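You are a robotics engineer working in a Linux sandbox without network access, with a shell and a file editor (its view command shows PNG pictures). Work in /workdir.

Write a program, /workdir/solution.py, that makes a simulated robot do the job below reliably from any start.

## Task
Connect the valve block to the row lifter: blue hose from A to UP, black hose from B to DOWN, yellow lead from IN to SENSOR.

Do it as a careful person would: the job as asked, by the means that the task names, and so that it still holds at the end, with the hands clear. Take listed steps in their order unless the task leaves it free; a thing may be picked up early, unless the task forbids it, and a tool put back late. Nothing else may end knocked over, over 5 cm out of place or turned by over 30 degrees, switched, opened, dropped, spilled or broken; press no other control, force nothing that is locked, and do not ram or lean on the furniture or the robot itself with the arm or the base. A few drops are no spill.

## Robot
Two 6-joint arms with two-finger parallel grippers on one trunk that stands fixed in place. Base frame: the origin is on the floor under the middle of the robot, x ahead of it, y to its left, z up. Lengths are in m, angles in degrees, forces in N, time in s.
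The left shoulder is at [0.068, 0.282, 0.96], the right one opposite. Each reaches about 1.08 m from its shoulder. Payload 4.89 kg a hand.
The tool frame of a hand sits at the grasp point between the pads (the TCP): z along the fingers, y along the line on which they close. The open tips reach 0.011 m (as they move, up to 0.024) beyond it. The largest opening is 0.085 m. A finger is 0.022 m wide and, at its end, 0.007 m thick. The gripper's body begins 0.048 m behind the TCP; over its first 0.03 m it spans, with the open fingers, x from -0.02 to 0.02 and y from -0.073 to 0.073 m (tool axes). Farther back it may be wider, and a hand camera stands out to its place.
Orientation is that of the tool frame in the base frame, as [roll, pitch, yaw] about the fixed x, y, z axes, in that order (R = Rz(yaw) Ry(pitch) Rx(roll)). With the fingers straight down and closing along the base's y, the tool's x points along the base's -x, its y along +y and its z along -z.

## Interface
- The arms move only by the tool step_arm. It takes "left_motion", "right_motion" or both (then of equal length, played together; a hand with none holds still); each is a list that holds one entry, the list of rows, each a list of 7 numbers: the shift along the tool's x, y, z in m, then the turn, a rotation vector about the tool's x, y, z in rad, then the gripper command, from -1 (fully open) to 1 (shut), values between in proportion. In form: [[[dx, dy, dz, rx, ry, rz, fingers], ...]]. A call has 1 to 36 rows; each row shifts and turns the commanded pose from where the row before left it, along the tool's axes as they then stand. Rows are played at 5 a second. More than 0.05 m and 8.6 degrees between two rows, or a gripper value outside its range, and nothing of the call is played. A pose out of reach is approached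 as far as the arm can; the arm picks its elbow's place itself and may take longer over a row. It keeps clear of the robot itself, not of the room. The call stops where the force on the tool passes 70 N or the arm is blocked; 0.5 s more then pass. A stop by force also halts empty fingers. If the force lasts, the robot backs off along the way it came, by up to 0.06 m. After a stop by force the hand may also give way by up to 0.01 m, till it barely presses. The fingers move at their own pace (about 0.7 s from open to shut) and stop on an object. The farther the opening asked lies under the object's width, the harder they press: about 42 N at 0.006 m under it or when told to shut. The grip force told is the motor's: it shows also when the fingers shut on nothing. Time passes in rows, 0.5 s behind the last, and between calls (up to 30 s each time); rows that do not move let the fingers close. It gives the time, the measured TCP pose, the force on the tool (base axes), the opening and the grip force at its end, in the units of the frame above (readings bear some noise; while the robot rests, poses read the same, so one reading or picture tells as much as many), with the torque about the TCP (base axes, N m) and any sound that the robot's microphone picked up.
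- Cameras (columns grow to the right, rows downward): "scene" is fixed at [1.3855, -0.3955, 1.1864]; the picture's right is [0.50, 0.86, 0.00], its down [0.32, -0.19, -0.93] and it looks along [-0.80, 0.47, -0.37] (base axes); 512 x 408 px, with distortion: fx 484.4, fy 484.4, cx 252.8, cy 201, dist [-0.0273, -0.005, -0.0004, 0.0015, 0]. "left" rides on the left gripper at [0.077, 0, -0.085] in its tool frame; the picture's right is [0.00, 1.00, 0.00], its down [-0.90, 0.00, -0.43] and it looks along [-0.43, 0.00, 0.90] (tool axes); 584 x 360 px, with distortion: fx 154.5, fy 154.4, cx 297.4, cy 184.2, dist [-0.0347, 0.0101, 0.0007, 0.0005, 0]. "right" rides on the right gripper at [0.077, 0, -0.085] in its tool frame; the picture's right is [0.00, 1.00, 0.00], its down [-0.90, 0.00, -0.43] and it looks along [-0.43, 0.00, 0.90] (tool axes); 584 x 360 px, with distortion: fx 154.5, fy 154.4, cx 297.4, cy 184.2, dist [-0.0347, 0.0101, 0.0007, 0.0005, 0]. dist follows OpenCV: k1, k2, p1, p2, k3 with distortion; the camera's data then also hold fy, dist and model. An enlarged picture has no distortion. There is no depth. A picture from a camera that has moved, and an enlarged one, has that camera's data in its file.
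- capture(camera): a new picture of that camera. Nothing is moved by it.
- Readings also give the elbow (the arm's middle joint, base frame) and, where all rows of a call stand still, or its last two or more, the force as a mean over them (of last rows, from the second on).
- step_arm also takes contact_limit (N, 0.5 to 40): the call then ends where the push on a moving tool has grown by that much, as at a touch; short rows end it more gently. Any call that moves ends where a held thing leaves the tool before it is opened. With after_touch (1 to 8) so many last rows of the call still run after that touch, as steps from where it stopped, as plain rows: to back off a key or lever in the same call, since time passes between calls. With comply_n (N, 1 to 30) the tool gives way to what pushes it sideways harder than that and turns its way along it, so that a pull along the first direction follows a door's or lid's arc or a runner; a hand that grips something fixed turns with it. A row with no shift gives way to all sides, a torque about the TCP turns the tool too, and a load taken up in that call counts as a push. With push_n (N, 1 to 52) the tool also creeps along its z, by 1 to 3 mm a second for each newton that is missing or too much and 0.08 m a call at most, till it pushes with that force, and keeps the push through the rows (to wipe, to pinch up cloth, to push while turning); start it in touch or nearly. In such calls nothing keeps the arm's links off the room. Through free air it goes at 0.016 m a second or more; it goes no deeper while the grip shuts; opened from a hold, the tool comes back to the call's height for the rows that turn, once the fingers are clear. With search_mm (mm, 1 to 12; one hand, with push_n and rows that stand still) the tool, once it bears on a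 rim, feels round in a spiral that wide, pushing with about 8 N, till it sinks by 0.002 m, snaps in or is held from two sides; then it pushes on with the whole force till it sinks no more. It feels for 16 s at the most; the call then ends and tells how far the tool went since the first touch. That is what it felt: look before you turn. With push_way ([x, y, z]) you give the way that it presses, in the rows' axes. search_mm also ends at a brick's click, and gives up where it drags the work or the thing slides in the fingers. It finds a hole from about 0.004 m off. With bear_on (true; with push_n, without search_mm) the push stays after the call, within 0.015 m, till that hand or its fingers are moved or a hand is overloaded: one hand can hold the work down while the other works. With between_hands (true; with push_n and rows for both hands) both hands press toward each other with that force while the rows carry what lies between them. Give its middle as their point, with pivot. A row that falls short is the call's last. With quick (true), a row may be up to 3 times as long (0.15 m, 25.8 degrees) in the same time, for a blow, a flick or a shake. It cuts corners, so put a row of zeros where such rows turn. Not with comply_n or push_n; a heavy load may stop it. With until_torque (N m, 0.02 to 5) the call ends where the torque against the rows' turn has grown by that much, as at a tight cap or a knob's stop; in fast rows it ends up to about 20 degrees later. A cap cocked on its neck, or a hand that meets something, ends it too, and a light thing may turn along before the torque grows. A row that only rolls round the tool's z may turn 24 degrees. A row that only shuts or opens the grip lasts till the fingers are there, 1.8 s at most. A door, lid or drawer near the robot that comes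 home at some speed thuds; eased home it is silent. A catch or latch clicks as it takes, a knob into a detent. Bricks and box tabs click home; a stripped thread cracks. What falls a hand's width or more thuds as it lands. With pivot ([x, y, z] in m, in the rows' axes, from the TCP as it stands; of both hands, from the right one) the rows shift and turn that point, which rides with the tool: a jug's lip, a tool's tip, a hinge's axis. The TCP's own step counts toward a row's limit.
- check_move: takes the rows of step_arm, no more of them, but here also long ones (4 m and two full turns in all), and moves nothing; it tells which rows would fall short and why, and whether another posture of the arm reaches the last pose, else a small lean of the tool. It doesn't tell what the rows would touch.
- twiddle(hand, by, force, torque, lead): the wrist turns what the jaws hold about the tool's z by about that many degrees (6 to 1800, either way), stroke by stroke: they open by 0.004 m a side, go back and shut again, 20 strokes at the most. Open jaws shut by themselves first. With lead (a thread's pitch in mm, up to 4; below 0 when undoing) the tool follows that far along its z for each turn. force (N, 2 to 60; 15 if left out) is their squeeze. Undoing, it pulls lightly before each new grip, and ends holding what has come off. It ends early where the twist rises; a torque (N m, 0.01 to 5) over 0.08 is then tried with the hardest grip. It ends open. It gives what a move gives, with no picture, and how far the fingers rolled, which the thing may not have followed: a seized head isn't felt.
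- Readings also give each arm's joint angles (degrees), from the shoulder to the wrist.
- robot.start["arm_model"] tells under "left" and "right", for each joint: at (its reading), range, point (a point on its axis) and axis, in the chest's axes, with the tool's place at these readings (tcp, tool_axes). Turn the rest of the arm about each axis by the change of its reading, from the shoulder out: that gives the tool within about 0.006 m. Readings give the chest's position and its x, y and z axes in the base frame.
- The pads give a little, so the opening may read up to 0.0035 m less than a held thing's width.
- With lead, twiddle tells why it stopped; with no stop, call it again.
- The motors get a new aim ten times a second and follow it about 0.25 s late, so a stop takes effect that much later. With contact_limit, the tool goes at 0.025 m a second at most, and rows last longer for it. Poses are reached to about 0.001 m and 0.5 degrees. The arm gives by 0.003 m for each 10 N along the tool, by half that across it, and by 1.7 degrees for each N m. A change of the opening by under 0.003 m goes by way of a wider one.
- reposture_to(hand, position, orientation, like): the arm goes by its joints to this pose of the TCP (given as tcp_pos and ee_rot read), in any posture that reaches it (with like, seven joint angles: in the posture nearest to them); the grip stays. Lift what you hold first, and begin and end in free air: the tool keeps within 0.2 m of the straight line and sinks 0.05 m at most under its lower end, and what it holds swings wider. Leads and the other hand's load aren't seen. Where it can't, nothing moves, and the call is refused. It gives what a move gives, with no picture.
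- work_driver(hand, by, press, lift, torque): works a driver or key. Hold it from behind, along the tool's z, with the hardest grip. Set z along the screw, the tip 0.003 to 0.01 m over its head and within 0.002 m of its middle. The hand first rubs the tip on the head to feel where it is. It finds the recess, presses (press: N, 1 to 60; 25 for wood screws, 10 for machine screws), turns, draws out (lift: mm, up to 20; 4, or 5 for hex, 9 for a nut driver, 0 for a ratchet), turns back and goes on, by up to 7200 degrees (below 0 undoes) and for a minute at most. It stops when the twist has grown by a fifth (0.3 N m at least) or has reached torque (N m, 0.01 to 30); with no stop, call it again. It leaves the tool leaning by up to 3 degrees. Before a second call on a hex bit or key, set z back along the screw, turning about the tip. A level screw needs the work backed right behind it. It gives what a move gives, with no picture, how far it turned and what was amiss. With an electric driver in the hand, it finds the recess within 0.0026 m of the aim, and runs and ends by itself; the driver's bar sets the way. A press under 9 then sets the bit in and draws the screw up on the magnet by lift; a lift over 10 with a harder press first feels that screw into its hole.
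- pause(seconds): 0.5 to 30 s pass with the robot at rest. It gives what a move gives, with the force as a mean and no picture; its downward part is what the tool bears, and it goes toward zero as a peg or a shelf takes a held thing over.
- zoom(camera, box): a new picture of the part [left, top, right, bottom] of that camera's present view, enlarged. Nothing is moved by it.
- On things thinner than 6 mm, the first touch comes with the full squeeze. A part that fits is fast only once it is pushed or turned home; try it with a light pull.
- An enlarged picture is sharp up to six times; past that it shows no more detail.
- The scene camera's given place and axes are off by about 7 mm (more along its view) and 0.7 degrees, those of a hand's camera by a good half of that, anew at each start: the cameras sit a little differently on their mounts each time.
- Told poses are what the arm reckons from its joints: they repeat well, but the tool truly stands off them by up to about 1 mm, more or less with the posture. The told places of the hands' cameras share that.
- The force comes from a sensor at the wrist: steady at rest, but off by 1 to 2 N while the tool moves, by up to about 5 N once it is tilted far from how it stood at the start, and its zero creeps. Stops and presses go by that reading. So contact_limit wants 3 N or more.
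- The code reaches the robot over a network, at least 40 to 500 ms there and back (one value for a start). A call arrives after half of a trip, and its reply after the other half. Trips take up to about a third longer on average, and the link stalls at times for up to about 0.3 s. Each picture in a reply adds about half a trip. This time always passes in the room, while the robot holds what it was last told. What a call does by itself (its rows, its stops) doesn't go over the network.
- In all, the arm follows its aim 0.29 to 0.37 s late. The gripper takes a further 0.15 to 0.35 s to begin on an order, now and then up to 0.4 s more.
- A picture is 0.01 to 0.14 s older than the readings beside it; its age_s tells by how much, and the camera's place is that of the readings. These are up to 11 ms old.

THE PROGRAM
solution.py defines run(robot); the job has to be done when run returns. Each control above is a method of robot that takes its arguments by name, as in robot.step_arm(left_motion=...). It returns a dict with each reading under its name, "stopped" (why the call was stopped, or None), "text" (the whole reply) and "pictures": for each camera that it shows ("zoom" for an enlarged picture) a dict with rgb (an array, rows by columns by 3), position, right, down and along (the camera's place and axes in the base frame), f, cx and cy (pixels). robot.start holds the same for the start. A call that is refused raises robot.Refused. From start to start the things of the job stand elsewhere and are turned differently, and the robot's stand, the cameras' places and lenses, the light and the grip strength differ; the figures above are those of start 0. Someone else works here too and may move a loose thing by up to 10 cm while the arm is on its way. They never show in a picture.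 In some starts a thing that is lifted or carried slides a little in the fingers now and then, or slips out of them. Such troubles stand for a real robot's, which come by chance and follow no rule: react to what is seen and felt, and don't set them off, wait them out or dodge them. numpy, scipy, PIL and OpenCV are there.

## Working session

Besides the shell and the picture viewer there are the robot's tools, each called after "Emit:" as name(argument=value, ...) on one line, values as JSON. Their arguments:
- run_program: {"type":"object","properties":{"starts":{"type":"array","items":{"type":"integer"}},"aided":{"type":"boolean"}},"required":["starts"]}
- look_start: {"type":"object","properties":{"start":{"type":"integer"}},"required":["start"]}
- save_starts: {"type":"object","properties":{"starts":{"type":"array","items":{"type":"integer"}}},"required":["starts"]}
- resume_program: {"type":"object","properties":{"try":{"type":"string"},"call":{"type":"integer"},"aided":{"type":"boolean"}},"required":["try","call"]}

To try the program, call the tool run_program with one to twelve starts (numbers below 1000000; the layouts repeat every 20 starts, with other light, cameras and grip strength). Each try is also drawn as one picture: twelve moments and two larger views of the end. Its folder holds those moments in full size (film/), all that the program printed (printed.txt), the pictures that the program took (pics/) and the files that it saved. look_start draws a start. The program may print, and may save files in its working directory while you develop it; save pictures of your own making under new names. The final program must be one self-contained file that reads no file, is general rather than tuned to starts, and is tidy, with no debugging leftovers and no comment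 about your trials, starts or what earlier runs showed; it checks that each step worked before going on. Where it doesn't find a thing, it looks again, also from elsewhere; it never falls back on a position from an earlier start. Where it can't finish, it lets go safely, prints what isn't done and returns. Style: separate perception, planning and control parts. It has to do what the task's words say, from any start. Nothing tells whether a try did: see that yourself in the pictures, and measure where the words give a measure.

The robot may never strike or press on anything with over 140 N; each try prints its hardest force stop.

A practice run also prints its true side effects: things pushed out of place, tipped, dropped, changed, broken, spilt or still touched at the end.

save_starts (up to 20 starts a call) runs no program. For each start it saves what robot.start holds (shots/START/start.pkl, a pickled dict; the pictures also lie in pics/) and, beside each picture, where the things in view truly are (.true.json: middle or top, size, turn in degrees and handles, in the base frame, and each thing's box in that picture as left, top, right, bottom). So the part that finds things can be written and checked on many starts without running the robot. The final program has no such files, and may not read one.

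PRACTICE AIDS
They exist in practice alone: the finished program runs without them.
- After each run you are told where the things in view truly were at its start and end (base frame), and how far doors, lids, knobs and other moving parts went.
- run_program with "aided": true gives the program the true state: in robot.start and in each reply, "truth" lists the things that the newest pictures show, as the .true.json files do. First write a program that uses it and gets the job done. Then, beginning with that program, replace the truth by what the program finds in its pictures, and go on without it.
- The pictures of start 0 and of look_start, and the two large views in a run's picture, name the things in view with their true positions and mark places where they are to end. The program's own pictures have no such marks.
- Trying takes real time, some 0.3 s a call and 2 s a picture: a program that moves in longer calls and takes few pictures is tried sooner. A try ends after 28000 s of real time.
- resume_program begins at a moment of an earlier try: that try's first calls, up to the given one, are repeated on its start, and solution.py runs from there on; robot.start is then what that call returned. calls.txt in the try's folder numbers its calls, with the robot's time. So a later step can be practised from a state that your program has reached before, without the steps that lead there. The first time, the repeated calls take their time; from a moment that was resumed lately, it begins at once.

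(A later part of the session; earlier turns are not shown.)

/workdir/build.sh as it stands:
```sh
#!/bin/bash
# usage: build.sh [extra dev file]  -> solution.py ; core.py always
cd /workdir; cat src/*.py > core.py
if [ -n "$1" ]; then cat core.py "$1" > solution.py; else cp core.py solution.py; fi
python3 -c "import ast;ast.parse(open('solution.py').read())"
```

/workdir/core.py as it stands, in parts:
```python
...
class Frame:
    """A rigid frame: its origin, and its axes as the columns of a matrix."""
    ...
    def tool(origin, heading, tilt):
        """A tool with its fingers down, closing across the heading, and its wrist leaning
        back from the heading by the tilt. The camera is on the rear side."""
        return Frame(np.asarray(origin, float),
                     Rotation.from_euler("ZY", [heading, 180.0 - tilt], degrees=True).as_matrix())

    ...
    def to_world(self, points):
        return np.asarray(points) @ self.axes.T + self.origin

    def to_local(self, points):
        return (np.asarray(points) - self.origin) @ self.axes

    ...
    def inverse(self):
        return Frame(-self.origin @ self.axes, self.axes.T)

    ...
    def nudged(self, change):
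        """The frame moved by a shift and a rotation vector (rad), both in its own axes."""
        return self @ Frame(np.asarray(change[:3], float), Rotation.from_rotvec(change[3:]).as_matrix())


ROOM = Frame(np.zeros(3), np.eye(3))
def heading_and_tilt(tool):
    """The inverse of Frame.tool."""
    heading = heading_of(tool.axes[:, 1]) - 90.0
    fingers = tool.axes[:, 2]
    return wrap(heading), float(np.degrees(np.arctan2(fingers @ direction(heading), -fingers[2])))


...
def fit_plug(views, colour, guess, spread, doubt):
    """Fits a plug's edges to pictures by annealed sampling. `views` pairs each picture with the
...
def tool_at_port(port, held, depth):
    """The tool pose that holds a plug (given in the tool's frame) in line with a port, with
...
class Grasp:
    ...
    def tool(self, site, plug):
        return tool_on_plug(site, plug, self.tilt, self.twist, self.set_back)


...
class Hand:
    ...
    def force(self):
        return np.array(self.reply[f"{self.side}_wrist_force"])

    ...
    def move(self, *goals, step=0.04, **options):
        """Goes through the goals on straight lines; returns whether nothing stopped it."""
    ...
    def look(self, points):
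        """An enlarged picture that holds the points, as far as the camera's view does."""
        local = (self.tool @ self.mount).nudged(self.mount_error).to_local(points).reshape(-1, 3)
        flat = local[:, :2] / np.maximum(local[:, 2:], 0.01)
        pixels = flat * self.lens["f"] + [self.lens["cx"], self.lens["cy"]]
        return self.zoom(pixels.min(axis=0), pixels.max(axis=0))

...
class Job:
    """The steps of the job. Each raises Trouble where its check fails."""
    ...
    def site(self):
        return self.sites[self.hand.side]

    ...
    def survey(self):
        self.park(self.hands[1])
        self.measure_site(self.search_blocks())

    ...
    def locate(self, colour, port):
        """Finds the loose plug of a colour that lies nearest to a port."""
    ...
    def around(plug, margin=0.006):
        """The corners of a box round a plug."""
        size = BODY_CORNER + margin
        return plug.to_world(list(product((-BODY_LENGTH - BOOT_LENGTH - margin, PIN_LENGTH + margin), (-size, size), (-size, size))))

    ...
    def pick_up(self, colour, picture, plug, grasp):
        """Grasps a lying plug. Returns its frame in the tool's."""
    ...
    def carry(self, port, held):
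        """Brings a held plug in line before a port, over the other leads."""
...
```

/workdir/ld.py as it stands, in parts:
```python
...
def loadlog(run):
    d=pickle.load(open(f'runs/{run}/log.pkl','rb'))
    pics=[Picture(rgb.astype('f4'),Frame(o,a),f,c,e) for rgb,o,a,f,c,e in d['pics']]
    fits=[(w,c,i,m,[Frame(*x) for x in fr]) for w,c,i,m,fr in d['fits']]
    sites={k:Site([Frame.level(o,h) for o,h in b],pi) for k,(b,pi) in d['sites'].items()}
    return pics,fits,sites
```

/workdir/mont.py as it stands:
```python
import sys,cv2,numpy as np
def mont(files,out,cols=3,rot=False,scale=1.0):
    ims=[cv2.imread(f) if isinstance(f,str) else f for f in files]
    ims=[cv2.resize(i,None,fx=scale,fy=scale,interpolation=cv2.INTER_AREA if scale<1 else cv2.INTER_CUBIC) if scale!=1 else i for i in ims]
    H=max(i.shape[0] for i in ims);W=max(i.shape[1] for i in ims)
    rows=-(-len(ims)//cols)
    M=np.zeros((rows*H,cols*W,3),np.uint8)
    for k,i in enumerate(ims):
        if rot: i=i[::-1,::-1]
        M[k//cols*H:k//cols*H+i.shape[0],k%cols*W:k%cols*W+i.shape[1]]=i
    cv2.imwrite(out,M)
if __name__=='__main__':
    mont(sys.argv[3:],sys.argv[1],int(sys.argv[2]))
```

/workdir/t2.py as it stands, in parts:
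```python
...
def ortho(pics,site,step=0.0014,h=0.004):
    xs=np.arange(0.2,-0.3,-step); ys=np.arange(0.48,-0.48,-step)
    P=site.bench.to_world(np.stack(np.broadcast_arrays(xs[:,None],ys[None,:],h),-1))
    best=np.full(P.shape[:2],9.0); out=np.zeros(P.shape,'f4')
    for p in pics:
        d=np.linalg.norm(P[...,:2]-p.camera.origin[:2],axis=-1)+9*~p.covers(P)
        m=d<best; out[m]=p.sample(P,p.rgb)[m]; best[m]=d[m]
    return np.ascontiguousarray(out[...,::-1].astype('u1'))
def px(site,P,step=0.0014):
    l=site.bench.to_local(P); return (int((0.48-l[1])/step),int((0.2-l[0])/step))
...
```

View /workdir/v/a.png

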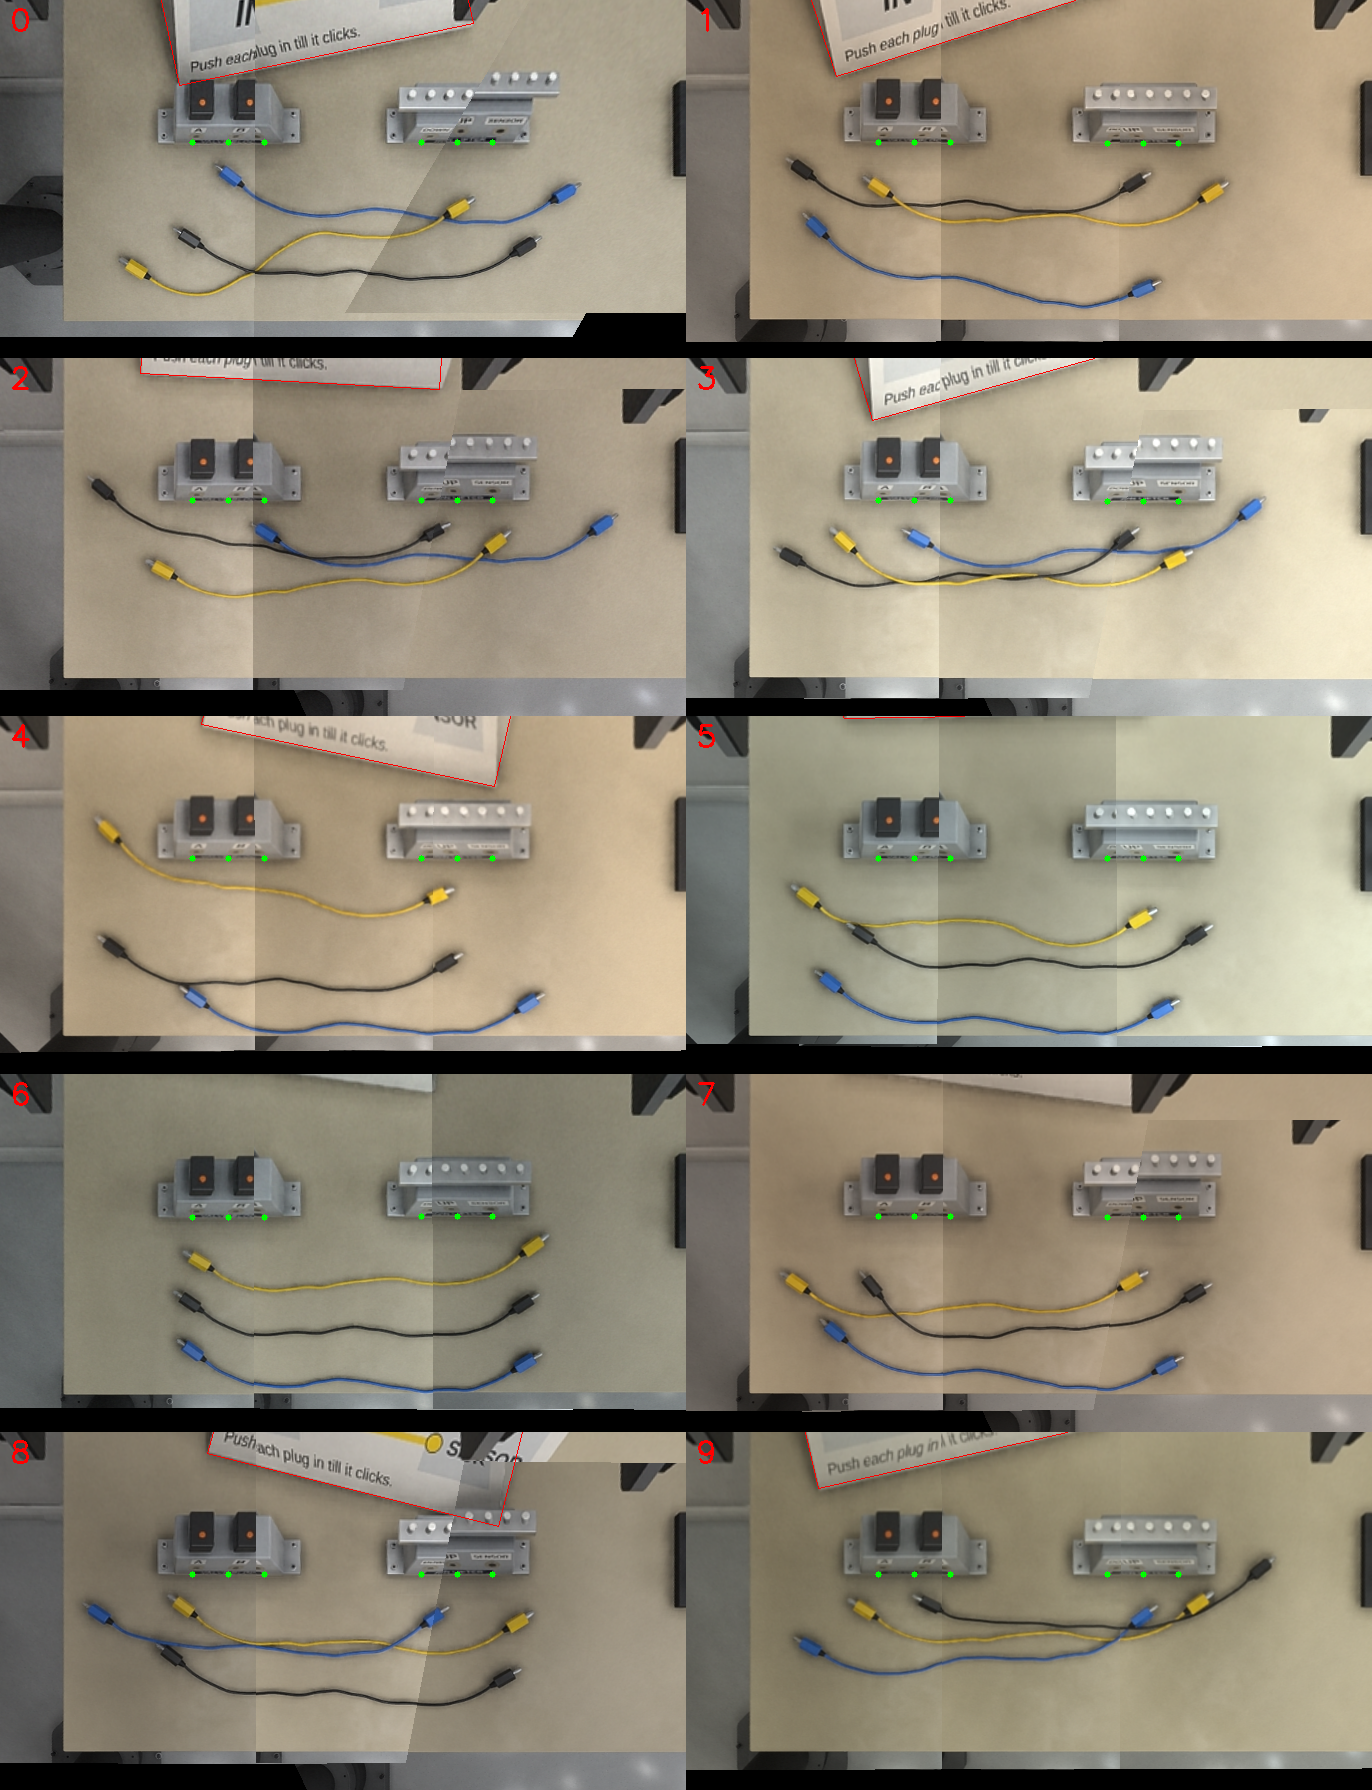

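View /workdir/v/b.png

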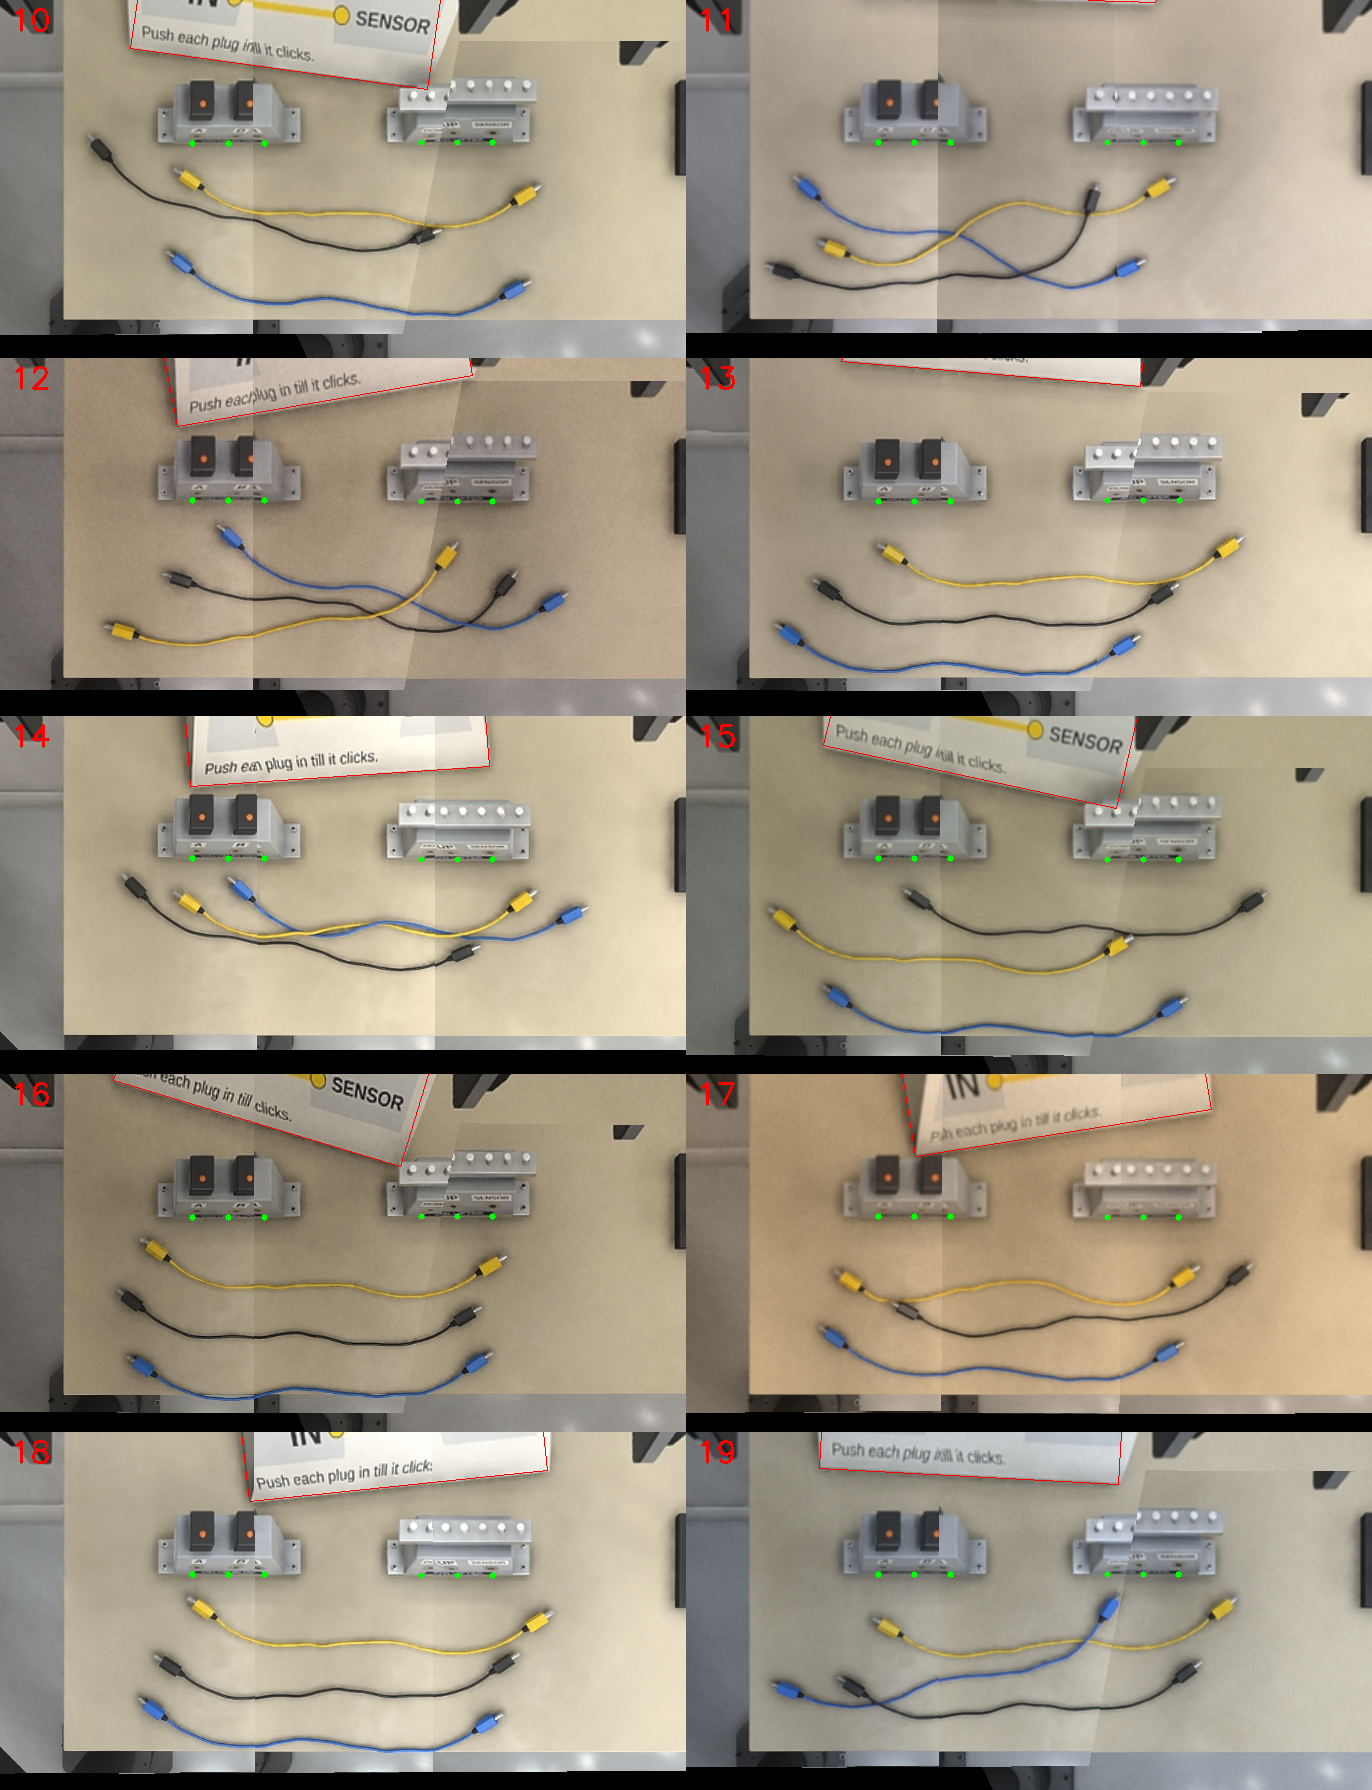

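```bash
cd /workdir; cat > d_ins.py <<'EOF'

def run(robot):
    job=Job(robot); job.survey(); s=job.site; h=job.hand
    colour,name=('yellow','SENSOR') if abs(s.bench.origin[1]-0.071)<0.01 else ('black','DOWN')
    port=s.ports[name]; out=[]
    picture,plug=job.locate(colour,port)
    g=Grasp(15.0,0.0,0.0,0.033) if colour=='yellow' else Grasp(8.0,0.0,0.0,0.033)
    held=job.pick_up(colour,picture,plug,g)
    h.look(job.around(h.tool@held,0.01))
    job.carry(port,held)
    def st(tag):
        r=h.reply; p=port.to_local(h.tool.to_world(held.origin))*1000
        out.append(f"{tag} pos {np.round(p,1)} F {np.round(h.force@port.axes-f0,1)} T {np.round(np.array(r['right_torque'])@port.axes-t0,2)} ht {np.round(heading_and_tilt(h.tool),1)} gap {h.gap} {'STOP' if r['stopped'] else ''} {r.get('heard','')}")
    h.look(job.around(h.tool@held,0.01))
    f0=h.force@port.axes; t0=np.array(h.reply['right_torque'])@port.axes
    for d in (-15,-13,-11,-9,-7,-5,-4,-3,-2,-1,0,1,2):
        h.move(tool_at_port(port,held,d/1000)); st(f'd={d}')
    for d in (-1,-2,-3,-4,-6,-10,-18):
        h.move(tool_at_port(port,held,d/1000)); st(f'back d={d}')
    for dy,dz,pitch,yaw in ((0,1,0,0),(0,-1,0,0),(1.5,0,0,0),(0,0,3,0),(0,0,-3,0),(0,0,0,3),(0,0,6,0),(0,0,-6,0),(0,2,0,0),(0,-2,0,0)):
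        off=port.nudged([0,dy/1000,dz/1000,0,0,0])
        tip=Frame(np.array([0.008,0,0]),np.eye(3))
        wrong=held@tip@ROOM.nudged([0,0,0,0,np.radians(pitch),np.radians(yaw)])@tip.inverse()
        h.move(tool_at_port(off,wrong,-0.017),step=0.008)
        h.look(job.around(h.tool@held,0.01))
        out.append(f'--- {dy,dz,pitch,yaw}')
        if h.move(tool_at_port(off,wrong,-0.005),step=0.002,contact_limit=8.0):
            st(' mid'); h.move(tool_at_port(off,wrong,0.002),step=0.001,contact_limit=18.0)
        st(' end')
        h.move(tool_at_port(off,wrong,-0.018),step=0.002)
    open('exp.txt','w').write('\n'.join(out))
EOF
./build.sh d_ins.py
```

```text
(no output)
```

Emit:
run_program(starts=[6,16])

```text
start 6: the program ran to its end; ended at 160 s after 97 calls; force stops 0; side effects: yellow lead b is still touched; picture: runs/010_start6/film.png
truly, at the start (base frame, m): blue air hose middle [0.55, -0.107, 0.722]; blue hose plug middle [0.42, 0.094, 0.727], turned 9.0 degrees; blue hose plug middle [0.739, -0.254, 0.727], turned -103.0 degrees; black air hose middle [0.602, -0.052, 0.722]; black hose plug middle [0.465, 0.144, 0.727], turned 10.0 degrees; black hose plug middle [0.795, -0.193, 0.727], turned -102.0 degrees; yellow sensor lead middle [0.661, -0.015, 0.722]; yellow lead plug middle [0.515, 0.175, 0.727], turned 13.0 degrees; yellow lead plug middle [0.861, -0.146, 0.727], turned -99.0 degrees
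truly, at the end (base frame, m): blue air hose middle [0.55, -0.107, 0.722]; blue hose plug middle [0.42, 0.094, 0.727], turned 9.0 degrees; blue hose plug middle [0.739, -0.254, 0.727], turned -103.0 degrees; black air hose middle [0.602, -0.052, 0.722]; black hose plug middle [0.465, 0.144, 0.727], turned 10.0 degrees; black hose plug middle [0.795, -0.193, 0.727], turned -102.0 degrees; yellow sensor lead middle [0.655, -0.025, 0.728]; yellow lead plug middle [0.516, 0.172, 0.727], turned 21.0 degrees; yellow lead plug middle [0.829, -0.099, 0.756], turned -46.0 degrees; new cartridge middle [1.046, -0.291, 0.768], turned -45.0 degrees; cartridge rack middle [1.069, -0.268, 0.732], turned -45.0 degrees; clogged cartridge middle [1.092, -0.244, 0.768], turned -45.0 degrees; hook-up chart middle [0.865, 0.332, 0.853], turned -53.0 degrees; ring nut middle [1.211, -0.31, 0.729], turned -45.0 degrees

start 16: the program ran to its end; ended at 154 s after 96 calls; force stops 0; side effects: black hose b is still touched; picture: runs/010_start16/film.png
truly, at the start (base frame, m): blue air hose middle [0.531, -0.103, 0.722]; blue hose plug middle [0.391, 0.092, 0.727], turned 11.0 degrees; blue hose plug middle [0.727, -0.24, 0.727], turned -101.0 degrees; black air hose middle [0.574, -0.035, 0.722]; black hose plug middle [0.445, 0.167, 0.727], turned 8.0 degrees; black hose plug middle [0.761, -0.183, 0.727], turned -104.0 degrees; yellow sensor lead middle [0.648, -0.01, 0.722]; yellow lead plug middle [0.52, 0.192, 0.727], turned 8.0 degrees; yellow lead plug middle [0.836, -0.158, 0.727], turned -104.0 degrees; hook-up chart middle [0.83, 0.26, 0.853], turned -62.0 degrees
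truly, at the end (base frame, m): blue air hose middle [0.531, -0.103, 0.722]; blue hose plug middle [0.391, 0.092, 0.727], turned 11.0 degrees; blue hose plug middle [0.727, -0.24, 0.727], turned -101.0 degrees; black air hose middle [0.597, -0.014, 0.728]; black hose plug middle [0.446, 0.166, 0.727], turned 14.0 degrees; black hose plug middle [0.794, -0.06, 0.756], turned -45.0 degrees; yellow sensor lead middle [0.648, -0.01, 0.722]; yellow lead plug middle [0.52, 0.192, 0.727], turned 8.0 degrees; yellow lead plug middle [0.836, -0.158, 0.727], turned -104.0 degrees; hook-up chart middle [0.83, 0.26, 0.853], turned -62.0 degrees; new cartridge middle [1.081, -0.326, 0.768], turned -45.0 degrees; cartridge rack middle [1.104, -0.303, 0.732], turned -45.0 degrees; clogged cartridge middle [1.128, -0.28, 0.768], turned -45.0 degrees
```

```bash
cd /workdir; cat runs/010_start6/exp.txt; echo; echo; cat runs/010_start16/exp.txt
```

```text
d=-15 pos [-15.2   0.1   0.2] F [-0.1 -0.1  0.7] T [0.01 0.03 0.  ] ht [44.5 15.4] gap 0.0149  
d=-13 pos [-13.1  -0.2   0.1] F [-0.8 -0.1  0.6] T [ 0.02 -0.11 -0.03] ht [44.5 15.4] gap 0.0149  
d=-11 pos [-11.4  -0.1   0.1] F [-0.6  0.3  0.4] T [-0.03 -0.08 -0.04] ht [44.5 15.4] gap 0.0149  
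d=-9 pos [-8.9  0.4  0.1] F [-1.1  1.5  0. ] T [0.13 0.06 0.06] ht [44.7 15.3] gap 0.0149  
d=-7 pos [-7.5  0.4  0. ] F [-4.1  2.1  1.4] T [0.01 0.   0.05] ht [44.7 15.3] gap 0.0149  
d=-5 pos [-6.   0.7  0. ] F [-3.1  1.5  0.9] T [0.08 0.   0.05] ht [44.7 15.3] gap 0.0149  
d=-4 pos [-4.9  0.5  0.2] F [-4.5  1.7  1.4] T [ 0.07 -0.06  0.03] ht [44.7 15.2] gap 0.0149  
d=-3 pos [-4.4  0.4  0.3] F [-5.9  2.   1.9] T [0.04 0.02 0.04] ht [44.6 15.2] gap 0.0149  
d=-2 pos [-4.1  0.4  0.4] F [-6.9  2.3  2.1] T [-0.    0.01  0.04] ht [44.6 15.1] gap 0.0149  
d=-1 pos [-3.5  0.5  0.5] F [-8.9  3.3  2.4] T [0.09 0.06 0.07] ht [44.8 15.1] gap 0.0149  
d=0 pos [-2.8  0.5  0.4] F [-10.4   2.3   2.4] T [0.08 0.14 0.04] ht [44.6 14.9] gap 0.0149  
d=1 pos [-2.4  0.4  0.4] F [-11.5   2.    2.4] T [0.13 0.18 0.05] ht [44.6 14.9] gap 0.0149  
d=2 pos [-0.3  0.5  0.4] F [-9.2  3.2  2.3] T [0.13 0.16 0.09] ht [44.7 15. ] gap 0.0149  
back d=-1 pos [-0.4  0.6  0.3] F [-0.8  0.1  0.9] T [0.11 0.01 0.  ] ht [44.6 15.3] gap 0.0149  
back d=-2 pos [-0.4  0.6  0.3] F [ 3.5 -0.3 -0.2] T [ 0.11 -0.16  0.01] ht [44.7 15.6] gap 0.0149  
back d=-3 pos [-0.4  0.5  0.3] F [ 7.9 -0.1 -0.8] T [ 0.08 -0.18  0.01] ht [44.7 15.8] gap 0.0149  
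back d=-4 pos [-0.4  0.5  0.3] F [ 7.9 -0.2 -0.7] T [ 0.09 -0.18  0.01] ht [44.7 15.8] gap 0.0149  
back d=-6 pos [-4.4  0.6  0.3] F [ 4.   0.1 -0.6] T [0.09 0.02 0.01] ht [44.7 15.6] gap 0.0149  
back d=-10 pos [-10.1   0.2   0.2] F [0.4 0.1 0.6] T [-0.    0.07 -0.02] ht [44.6 15.4] gap 0.0149  
back d=-18 pos [-17.9   0.2   0.1] F [-0.2 -0.4  0.7] T [ 0.06 -0.01  0.  ] ht [44.6 15.4] gap 0.0149  
--- (0, 1, 0, 0)
 mid pos [-6.1  0.5  0.2] F [-3.6  0.8 -0.1] T [-0.01 -0.01 -0.02] ht [44.6 15.1] gap 0.0149  
 end pos [-0.1  0.4  0.3] F [-9.1  2.   0.9] T [0.13 0.14 0.07] ht [44.7 15. ] gap 0.0149  
--- (0, -1, 0, 0)
 end pos [-10.4   0.2  -0.5] F [-0.4 -0.1  0.8] T [ 0.05 -0.01 -0.01] ht [44.6 15.5] gap 0.0149 STOP 
--- (1.5, 0, 0, 0)
 mid pos [-5.2  0.6  0.1] F [-4.4 -2.5  2.8] T [-0.06 -0.15 -0.13] ht [44.3 15.4] gap 0.0149  
 end pos [-0.2  0.7  0.1] F [-9.  -0.8  3.3] T [ 0.03  0.12 -0.05] ht [44.5 15.1] gap 0.0149  
--- (0, 0, 3, 0)
 mid pos [-6.9  0.6 -0.5] F [-5.   0.9  1.6] T [0.02 0.05 0.01] ht [44.6 18.3] gap 0.0149  
 end pos [-2.3  0.3 -0.4] F [-13.8   2.    4.2] T [0.07 0.13 0.07] ht [44.8 17.8] gap 0.0149  
--- (0, 0, -3, 0)
 end pos [-9.4  0.4  0.8] F [-0.1  0.4 -0.2] T [ 0.01 -0.04 -0.02] ht [44.7 12.4] gap 0.0149 STOP 
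--- (0, 0, 0, 3)
 mid pos [-5.1  0.9 -0.1] F [-3.4  2.8  3.3] T [ 0.06 -0.1   0.06] ht [42.  15.3] gap 0.0149  
 end pos [-0.6  0.8  0.1] F [-10.6   4.5   3.5] T [ 0.11 -0.08  0.14] ht [42.1 14.9] gap 0.0149  
--- (0, 0, 6, 0)
 mid pos [-7.4  0.1 -1. ] F [-4.5  3.2  0.2] T [0.08 0.02 0.1 ] ht [44.8 20.9] gap 0.0149  
 end pos [-3.4  0.2 -0.8] F [-15.2   5.1   3.8] T [0.08 0.15 0.15] ht [44.8 20.5] gap 0.0149  
--- (0, 0, -6, 0)
 end pos [-8.9  0.2  1.3] F [0.5 2.8 2.4] T [-0.01 -0.06  0.03] ht [44.8  9.3] gap 0.0149 STOP 
--- (0, 2, 0, 0)
 mid pos [-6.1  0.3  0.1] F [-2.6  0.5 -0.5] T [0.08 0.12 0.03] ht [44.9 14.8] gap 0.0149  
 end pos [-2.3  0.5  0.3] F [-12.5   2.4  -0.1] T [0.09 0.16 0.1 ] ht [44.9 14.4] gap 0.0149  
--- (0, -2, 0, 0)
 end pos [-11.3   0.4  -3.3] F [-1.1 -0.1 -0.7] T [ 0.04 -0.08  0.01] ht [44.8 14.7] gap 0.0149 STOP 

d=-15 pos [-15.6  -0.3  -0.2] F [-0.1  0.6  0.3] T [-0.07 -0.   -0.01] ht [44.6  9. ] gap 0.0173  
d=-13 pos [-12.9  -0.8   0.1] F [-0.8 -0.  -0.5] T [-0.01 -0.06 -0.02] ht [44.6  8.9] gap 0.0173  
d=-11 pos [-11.4  -0.8  -1.1] F [-2.  -2.2 -1.8] T [-0.    0.06 -0.07] ht [44.5  8.7] gap 0.0173  
d=-9 pos [-9.7 -1.1 -1. ] F [-3.8 -0.3 -1.3] T [-0.03  0.16 -0.05] ht [44.5  8.5] gap 0.0173  
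d=-7 pos [-7.5 -1.  -1. ] F [-2.8 -0.3 -1.4] T [-0.02  0.13 -0.04] ht [44.5  8.6] gap 0.0173  
d=-5 pos [-6.9 -1.  -0.9] F [-4.5 -1.6 -1. ] T [-0.07  0.18 -0.07] ht [44.4  8.5] gap 0.0173  
d=-4 pos [-6.3 -0.9 -1. ] F [-7.1 -0.2 -0.7] T [-0.06  0.13 -0.05] ht [44.5  8.4] gap 0.0173  
d=-3 pos [-5.9 -0.9 -1. ] F [-8.3  0.1 -0.4] T [-0.04  0.15 -0.04] ht [44.5  8.4] gap 0.0173  
d=-2 pos [-5.3 -1.2 -0.8] F [-10.3  -1.1  -0.5] T [-0.09  0.15 -0.08] ht [44.4  8.3] gap 0.0173  
d=-1 pos [-3.5 -1.1 -0.9] F [-9.1 -0.1 -1. ] T [ 0.01  0.16 -0.02] ht [44.5  8.3] gap 0.0173  
d=0 pos [-2.2 -1.  -0.9] F [-9.5 -1.3 -1.2] T [-0.02  0.14 -0.05] ht [44.5  8.3] gap 0.0173  
d=1 pos [-1.2 -0.8 -0.8] F [-9.1 -1.8 -1.5] T [ 0.02  0.19 -0.05] ht [44.5  8.3] gap 0.0173  snap
d=2 pos [-0.9 -0.9 -0.8] F [-9.6 -0.2 -1.2] T [-0.    0.14 -0.02] ht [44.5  8.3] gap 0.0173  
back d=-1 pos [-0.8 -0.9 -0.9] F [-0.4 -0.3 -3.5] T [-0.02  0.13 -0.02] ht [44.6  8.6] gap 0.0173  
back d=-2 pos [-0.9 -0.9 -0.9] F [ 2.9 -2.2 -4. ] T [-0.01  0.13 -0.04] ht [44.5  8.7] gap 0.0173  
back d=-3 pos [-0.8 -0.9 -0.9] F [ 7.7 -2.3 -4.1] T [-0.08  0.05 -0.08] ht [44.5  9. ] gap 0.0173  
back d=-4 pos [-1.1 -1.  -0.8] F [ 9.6 -1.  -4.1] T [-0.04  0.05 -0.05] ht [44.6  9.1] gap 0.0173  
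back d=-6 pos [-3.5 -1.3 -0.9] F [ 9.1 -0.8 -4.2] T [-0.07 -0.03 -0.04] ht [44.6  9.1] gap 0.0173  
back d=-10 pos [-9.  -1.1 -0.9] F [ 3.1 -1.5 -3.5] T [-0.06  0.08 -0.09] ht [44.5  8.8] gap 0.0173  
back d=-18 pos [-18.1  -0.6  -0.3] F [0.3 0.1 0.2] T [ 0.01  0.06 -0.02] ht [44.6  8.8] gap 0.0173  pop
--- (0, 1, 0, 0)
 mid pos [-6.9 -1.  -0.8] F [-5.8  0.1 -0.1] T [0.01 0.08 0.  ] ht [44.5  8.5] gap 0.0173  
 end pos [-1.  -1.1 -0.7] F [-8.8 -0.9 -2.5] T [-0.07  0.26 -0.06] ht [44.4  8.2] gap 0.0173  snap
--- (0, -1, 0, 0)
 mid pos [-6.6 -0.9 -1. ] F [-5.4 -1.   1.4] T [-0.06  0.05 -0.07] ht [44.4  8.6] gap 0.0173  
 end pos [-1.1 -1.  -0.8] F [-9.7  0.6  1.5] T [0.02 0.12 0.01] ht [44.5  8.4] gap 0.0173  snap
--- (1.5, 0, 0, 0)
 end pos [-13.5   0.2   0.7] F [-1.7 -0.   0.1] T [ 0.   -0.01 -0.02] ht [44.6  8.8] gap 0.0173 STOP 
--- (0, 0, 3, 0)
 mid pos [-7.1 -0.8 -1.4] F [-6.8 -2.5 -1.5] T [-0.04  0.11 -0.08] ht [44.3 11. ] gap 0.0173  
 end pos [-1.4 -0.9 -1. ] F [-11.5  -1.3   0.1] T [-0.04  0.2  -0.05] ht [44.3 10.8] gap 0.0173  snap
--- (0, 0, -3, 0)
 mid pos [-7.  -0.8  0.2] F [-5.2 -3.6  0.2] T [-0.09  0.12 -0.12] ht [44.3  5.3] gap 0.0173  
 end pos [-1.1 -0.8 -0.1] F [-10.6  -3.6   0.6] T [-0.06  0.13 -0.1 ] ht [44.4  5. ] gap 0.0173  snap
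--- (0, 0, 0, 3)
 mid pos [-7.1 -0.3 -0.5] F [-6.2 -3.2  0.2] T [-0.11  0.07 -0.13] ht [41.2  8.1] gap 0.0173  
 end pos [-1.4 -0.7 -0.5] F [-11.8  -4.4  -0.4] T [-0.12  0.18 -0.08] ht [41.2  7.8] gap 0.0173  snap
--- (0, 0, 6, 0)
 end pos [-7.5 -1.  -1.8] F [-0.8 -0.6  0.1] T [-0.03 -0.04 -0.04] ht [44.1 13.8] gap 0.0173 STOP 
--- (0, 0, -6, 0)
 end pos [-7.5 -1.   0.6] F [-0.6 -0.1  0.3] T [-0.08  0.01 -0.02] ht [44.4  2.5] gap 0.0173 STOP 
--- (0, 2, 0, 0)
 end pos [-11.8  -1.1  -0.6] F [ 0.1 -2.2 -2. ] T [-0.05  0.02 -0.09] ht [44.2  8.3] gap 0.0173 STOP 
--- (0, -2, 0, 0)
 end pos [-13.7   1.4   0.1] F [-0.9  0.5 -0.2] T [-0.07  0.07 -0.02] ht [44.7  8.6] gap 0.0173 STOP 
```

```bash
cd /workdir; ls -l --time-style=full-iso runs/00[89]_*/film.png runs/010*/film.png | awk '{print $7,$9}' | sort | cut -c1-8,19-; sed -n 45,56p runs/010_start6/calls.txt | cut -c1-300; ls runs/010_start6/pics | tail -15 | tr '\n' ' '; ls -l --time-style=full-iso runs/010*/pics/*.png | awk '{print $7,$9}' | sort | cut -c1-8,19- | sed -n '1,3p;24,30p;48,60p'
```

```text
00:00:00 runs/008_start0/film.png
00:00:00 runs/008_start1/film.png
00:00:00 runs/008_start2/film.png
00:00:00 runs/008_start3/film.png
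00:00:00 runs/008_start4/film.png
00:00:00 runs/008_start5/film.png
00:00:00 runs/008_start6/film.png
00:00:00 runs/008_start7/film.png
00:00:00 runs/008_start8/film.png
00:00:00 runs/008_start9/film.png
00:00:00 runs/009_start10/film.png
00:00:00 runs/009_start11/film.png
00:00:00 runs/009_start12/film.png
00:00:00 runs/009_start13/film.png
00:00:00 runs/009_start14/film.png
00:00:00 runs/009_start15/film.png
00:00:00 runs/009_start16/film.png
00:00:00 runs/009_start17/film.png
00:00:00 runs/009_start18/film.png
00:00:00 runs/009_start19/film.png
00:00:00 runs/010_start16/film.png
00:00:00 runs/010_start6/film.png
45 69.3 s step_arm
46 70.7 s step_arm
47 72.0 s step_arm
48 73.3 s step_arm
49 74.6 s step_arm
50 76.0 s step_arm
51 77.3 s step_arm
52 78.6 s step_arm
53 78.7 s zoom
54 81.3 s step_arm
55 84.0 s step_arm
56 87.3 s step_arm
077_zoom.png 084_zoom.json 084_zoom.png 090_zoom.json 090_zoom.png 095_zoom.json 095_zoom.png 102_zoom.json 102_zoom.png 108_zoom.json 108_zoom.png 113_zoom.json 113_zoom.png 119_zoom.json 119_zoom.png 00:00:00 runs/010_start16/pics/000_left.png
00:00:00 runs/010_start16/pics/000_right.png
00:00:00 runs/010_start16/pics/000_scene.png
00:00:00 runs/010_start16/pics/103_zoom.png
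00:00:00 runs/010_start16/pics/107_zoom.png
00:00:00 runs/010_start16/pics/112_zoom.png
00:00:00 runs/010_start16/pics/117_zoom.png
00:00:00 runs/010_start6/pics/000_left.png
00:00:00 runs/010_start6/pics/000_right.png
00:00:00 runs/010_start6/pics/000_scene.png
00:00:00 runs/010_start6/pics/084_zoom.png
00:00:00 runs/010_start6/pics/090_zoom.png
00:00:00 runs/010_start6/pics/095_zoom.png
00:00:00 runs/010_start6/pics/102_zoom.png
00:00:00 runs/010_start6/pics/108_zoom.png
00:00:00 runs/010_start6/pics/113_zoom.png
00:00:00 runs/010_start6/pics/119_zoom.png
```

```bash
cd /workdir; for r in 010_start6 010_start16; do ls runs/$r/pics/*zoom.png | tail -13 | head -4; ls runs/$r/pics/*zoom.png | tail -1; done > /tmp/l; python3 -c "
from mont import mont
f=open('/tmp/l').read().split()
f=[f[i] for i in (0,1,2,4,5,6,7,9)]
mont([f[i] for i in (0,4,1,5,2,6,3,7)],'v/a.png',2,rot=True)"
```

```text
(no output)
```

View /workdir/v/a.png

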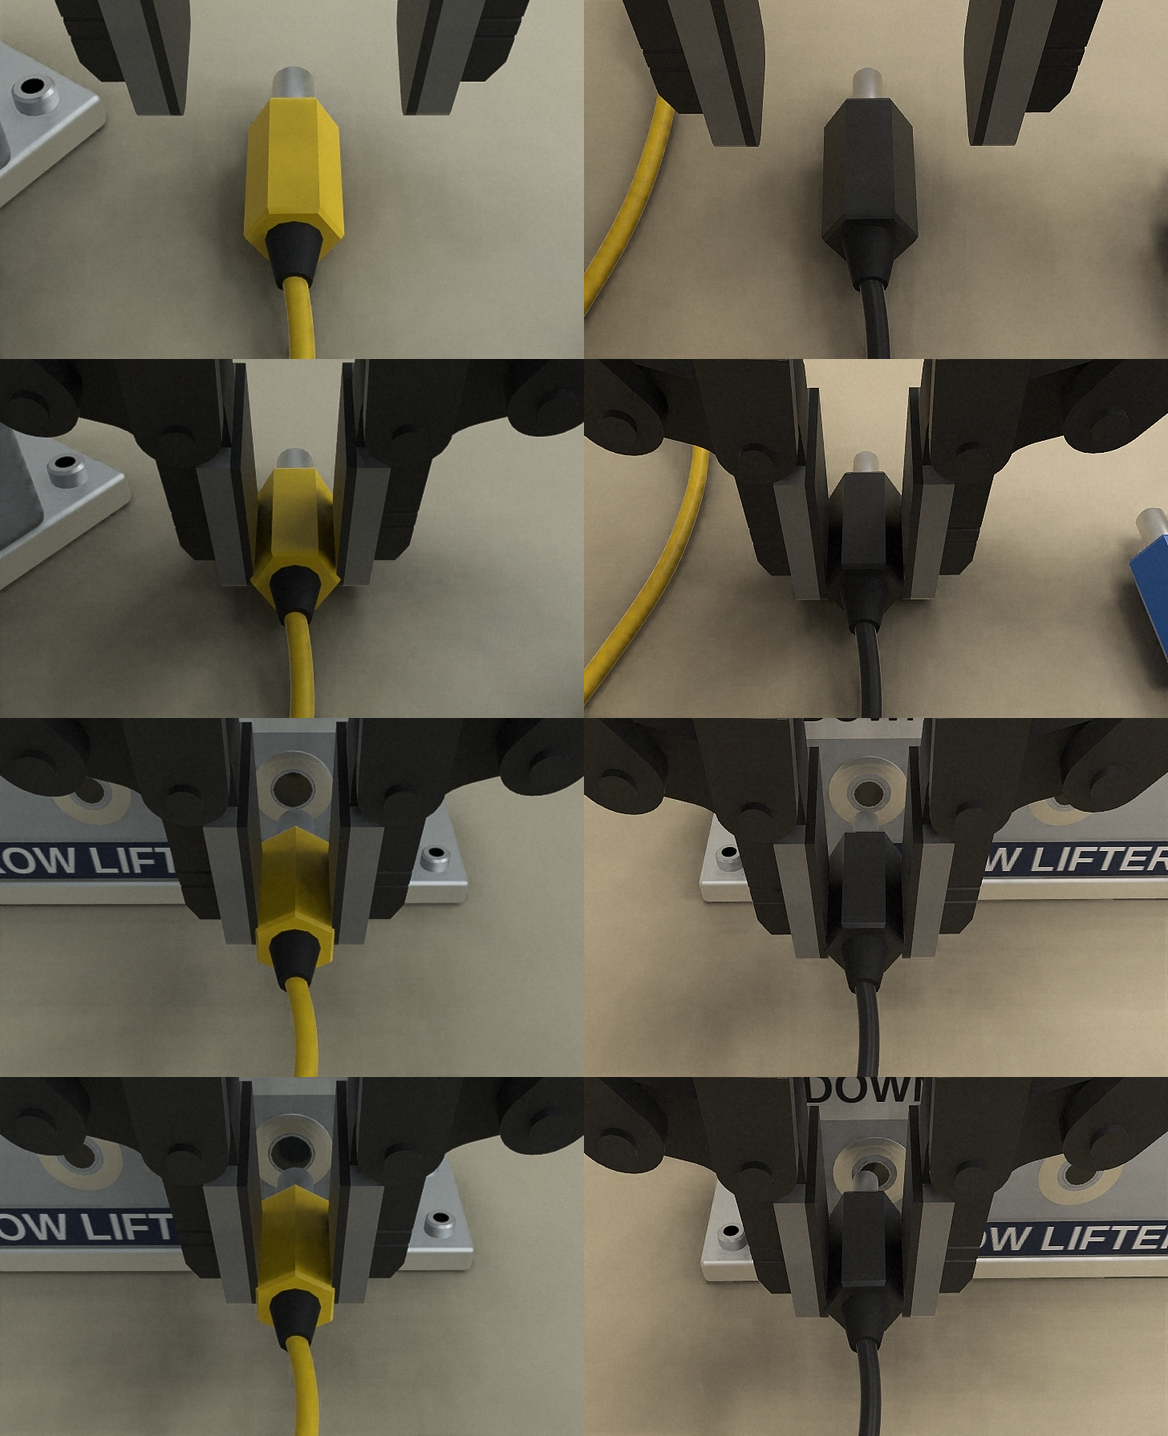

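```bash
cd /workdir; cat > t3.py <<'EOF'
from t2 import *
pics,fits,sites=loadlog('007_start4'); site=sites['right']
print(len(pics),[ (i,np.round(site.bench.to_local(p.camera.origin),2).tolist()) for i,p in enumerate(pics) if p.camera.origin[2]>1.0 and i>8])
late=[p for p in pics if p.camera.origin[2]>1.0][-1]
ims=[ortho([pics[28],pics[35]],site),ortho([pics[42],late],site)]
for im in ims:
    for x in np.arange(-0.25,0.01,0.05): cv2.line(im,px(site,site.bench.to_world([x,0.47,0])),px(site,site.bench.to_world([x,0.44,0])),(0,0,255),1)
mont(ims,'v/a.png',2)
import core
old=core.plug_edges
for lim in (1,0.007,0.006):
  def pe(solids,eye,spacing=0.001):
    p,t,w=old(solids,eye,spacing); k=np.abs(p[:,1])<lim
    return p[k],t[k],w[k]
  core.plug_edges=pe
  seen=set()
  for w,c,i,m,(b,g,f) in fits:
    if w=='see_held' and i not in seen:
        seen.add(i)
        m0,f0=fit_plug([(pics[i],b)],c,g,[0.0005,0.0005,0.0005,0.15,0.01,0.01],[0.0003,0.001,0.0003,0.5,0.008,0.02])
        m1,f1=fit_plug([(pics[i],b)],c,g,[0.003,0.0005,0.003,0.15,0.1,0.01],[0.012,0.002,0.012,0.5,0.4,0.02])
        m2,f2=fit_plug([(pics[i],b)],c,g,[0.003,0.0005,0.003,0.15,0.1,0.01],[0.003,0.002,0.003,0.5,0.08,0.02])
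        d=lambda f:(np.round((g.inverse()@f).origin*1000,1).tolist(),np.round(np.degrees(Rotation.from_matrix((g.inverse()@f).axes).as_rotvec()),1).tolist())
        print(lim,c,f'{m0:.2f}',d(f0),f'{m1:.2f}',d(f1),f'{m2:.2f}',d(f2))
EOF
python3 t3.py
```

```text
90 [(9, [-0.15, 0.22, 0.33]), (12, [-0.15, 0.22, 0.33]), (21, [-0.15, -0.22, 0.33]), (28, [-0.15, 0.22, 0.33]), (35, [-0.15, -0.22, 0.33]), (42, [-0.15, 0.22, 0.33]), (45, [-0.15, 0.22, 0.33]), (48, [-0.15, 0.22, 0.33]), (51, [-0.15, 0.22, 0.33]), (54, [-0.15, 0.22, 0.33]), (57, [-0.15, 0.22, 0.33]), (60, [-0.15, 0.22, 0.33]), (63, [-0.15, 0.22, 0.33]), (66, [-0.15, -0.22, 0.33]), (69, [-0.15, -0.22, 0.33]), (72, [-0.15, -0.22, 0.33]), (75, [-0.15, -0.22, 0.33]), (78, [-0.15, -0.22, 0.33]), (81, [-0.15, -0.22, 0.33]), (84, [-0.15, -0.22, 0.33]), (87, [-0.15, -0.22, 0.33])]
1 blue 0.37 ([0.2, 0.2, 0.2], [-2.5, 0.3, 0.1]) 0.47 ([7.7, -0.3, -3.3], [-10.3, -8.2, -0.6]) 0.42 ([0.8, -0.7, 1.3], [-10.5, -2.5, 0.2])
1 blue 0.42 ([-0.4, -0.6, -0.4], [-0.2, -0.1, -0.6]) 0.43 ([1.4, -0.5, -1.4], [0.3, -2.5, -0.2]) 0.42 ([1.0, -0.5, -1.2], [0.2, -2.1, -0.2])
1 black 0.37 ([0.4, 0.1, 0.3], [0.7, 0.3, 1.1]) 0.42 ([5.1, -0.2, -2.1], [-0.7, -5.8, 0.8]) 0.42 ([3.7, -0.1, -1.4], [-0.3, -3.4, 1.0])
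1 black 0.40 ([0.2, -0.3, 0.0], [0.3, 0.3, 0.3]) 0.42 ([4.2, -0.2, -2.2], [0.4, -4.4, 0.5]) 0.42 ([2.4, -0.3, -1.3], [0.4, -1.8, 0.3])
0.007 blue 0.46 ([0.6, -0.3, 0.9], [-6.6, -0.1, -0.0]) 0.49 ([0.8, -0.3, 1.2], [-6.6, -0.9, -0.1]) 0.49 ([0.7, -0.3, 1.2], [-6.6, -0.9, -0.1])
0.007 blue 0.46 ([-0.4, -0.6, -0.4], [0.2, 0.0, -0.6]) 0.47 ([-0.9, -0.6, -0.2], [0.0, 0.6, -0.6]) 0.47 ([-0.8, -0.6, -0.2], [0.0, 0.6, -0.6])
0.007 black 0.47 ([0.4, -0.1, 0.3], [-0.3, 0.5, 1.1]) 0.48 ([0.6, -0.1, 0.2], [-0.2, 0.8, 1.1]) 0.48 ([0.6, -0.1, 0.2], [-0.2, 0.8, 1.1])
0.007 black 0.47 ([0.2, -0.4, 0.0], [0.0, 0.3, 0.1]) 0.48 ([0.9, -0.4, -0.5], [-0.1, 0.3, 0.1]) 0.48 ([0.8, -0.4, -0.4], [-0.2, 0.3, 0.1])
0.006 blue 0.44 ([0.6, -0.2, 0.9], [-5.7, -0.2, -0.2]) 0.47 ([0.4, -0.2, 1.4], [-5.6, -1.0, -0.2]) 0.47 ([0.4, -0.2, 1.4], [-5.6, -1.0, -0.2])
0.006 blue 0.44 ([-0.4, -0.6, -0.4], [0.0, 0.0, -0.6]) 0.45 ([-1.4, -0.7, 0.3], [-1.6, -0.9, -0.3]) 0.45 ([-1.3, -0.7, 0.2], [-1.5, -1.0, -0.3])
0.006 black 0.43 ([0.4, -0.1, 0.3], [-0.1, 0.2, 1.0]) 0.43 ([2.2, -0.1, -0.6], [-0.0, -2.0, 1.1]) 0.43 ([0.9, -0.1, -0.0], [-0.2, 0.4, 0.9])
0.006 black 0.44 ([0.2, -0.4, 0.0], [0.0, 0.3, 0.0]) 0.45 ([0.8, -0.3, -0.5], [0.0, 0.2, 0.1]) 0.45 ([0.8, -0.3, -0.4], [0.0, 0.2, 0.1])
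```

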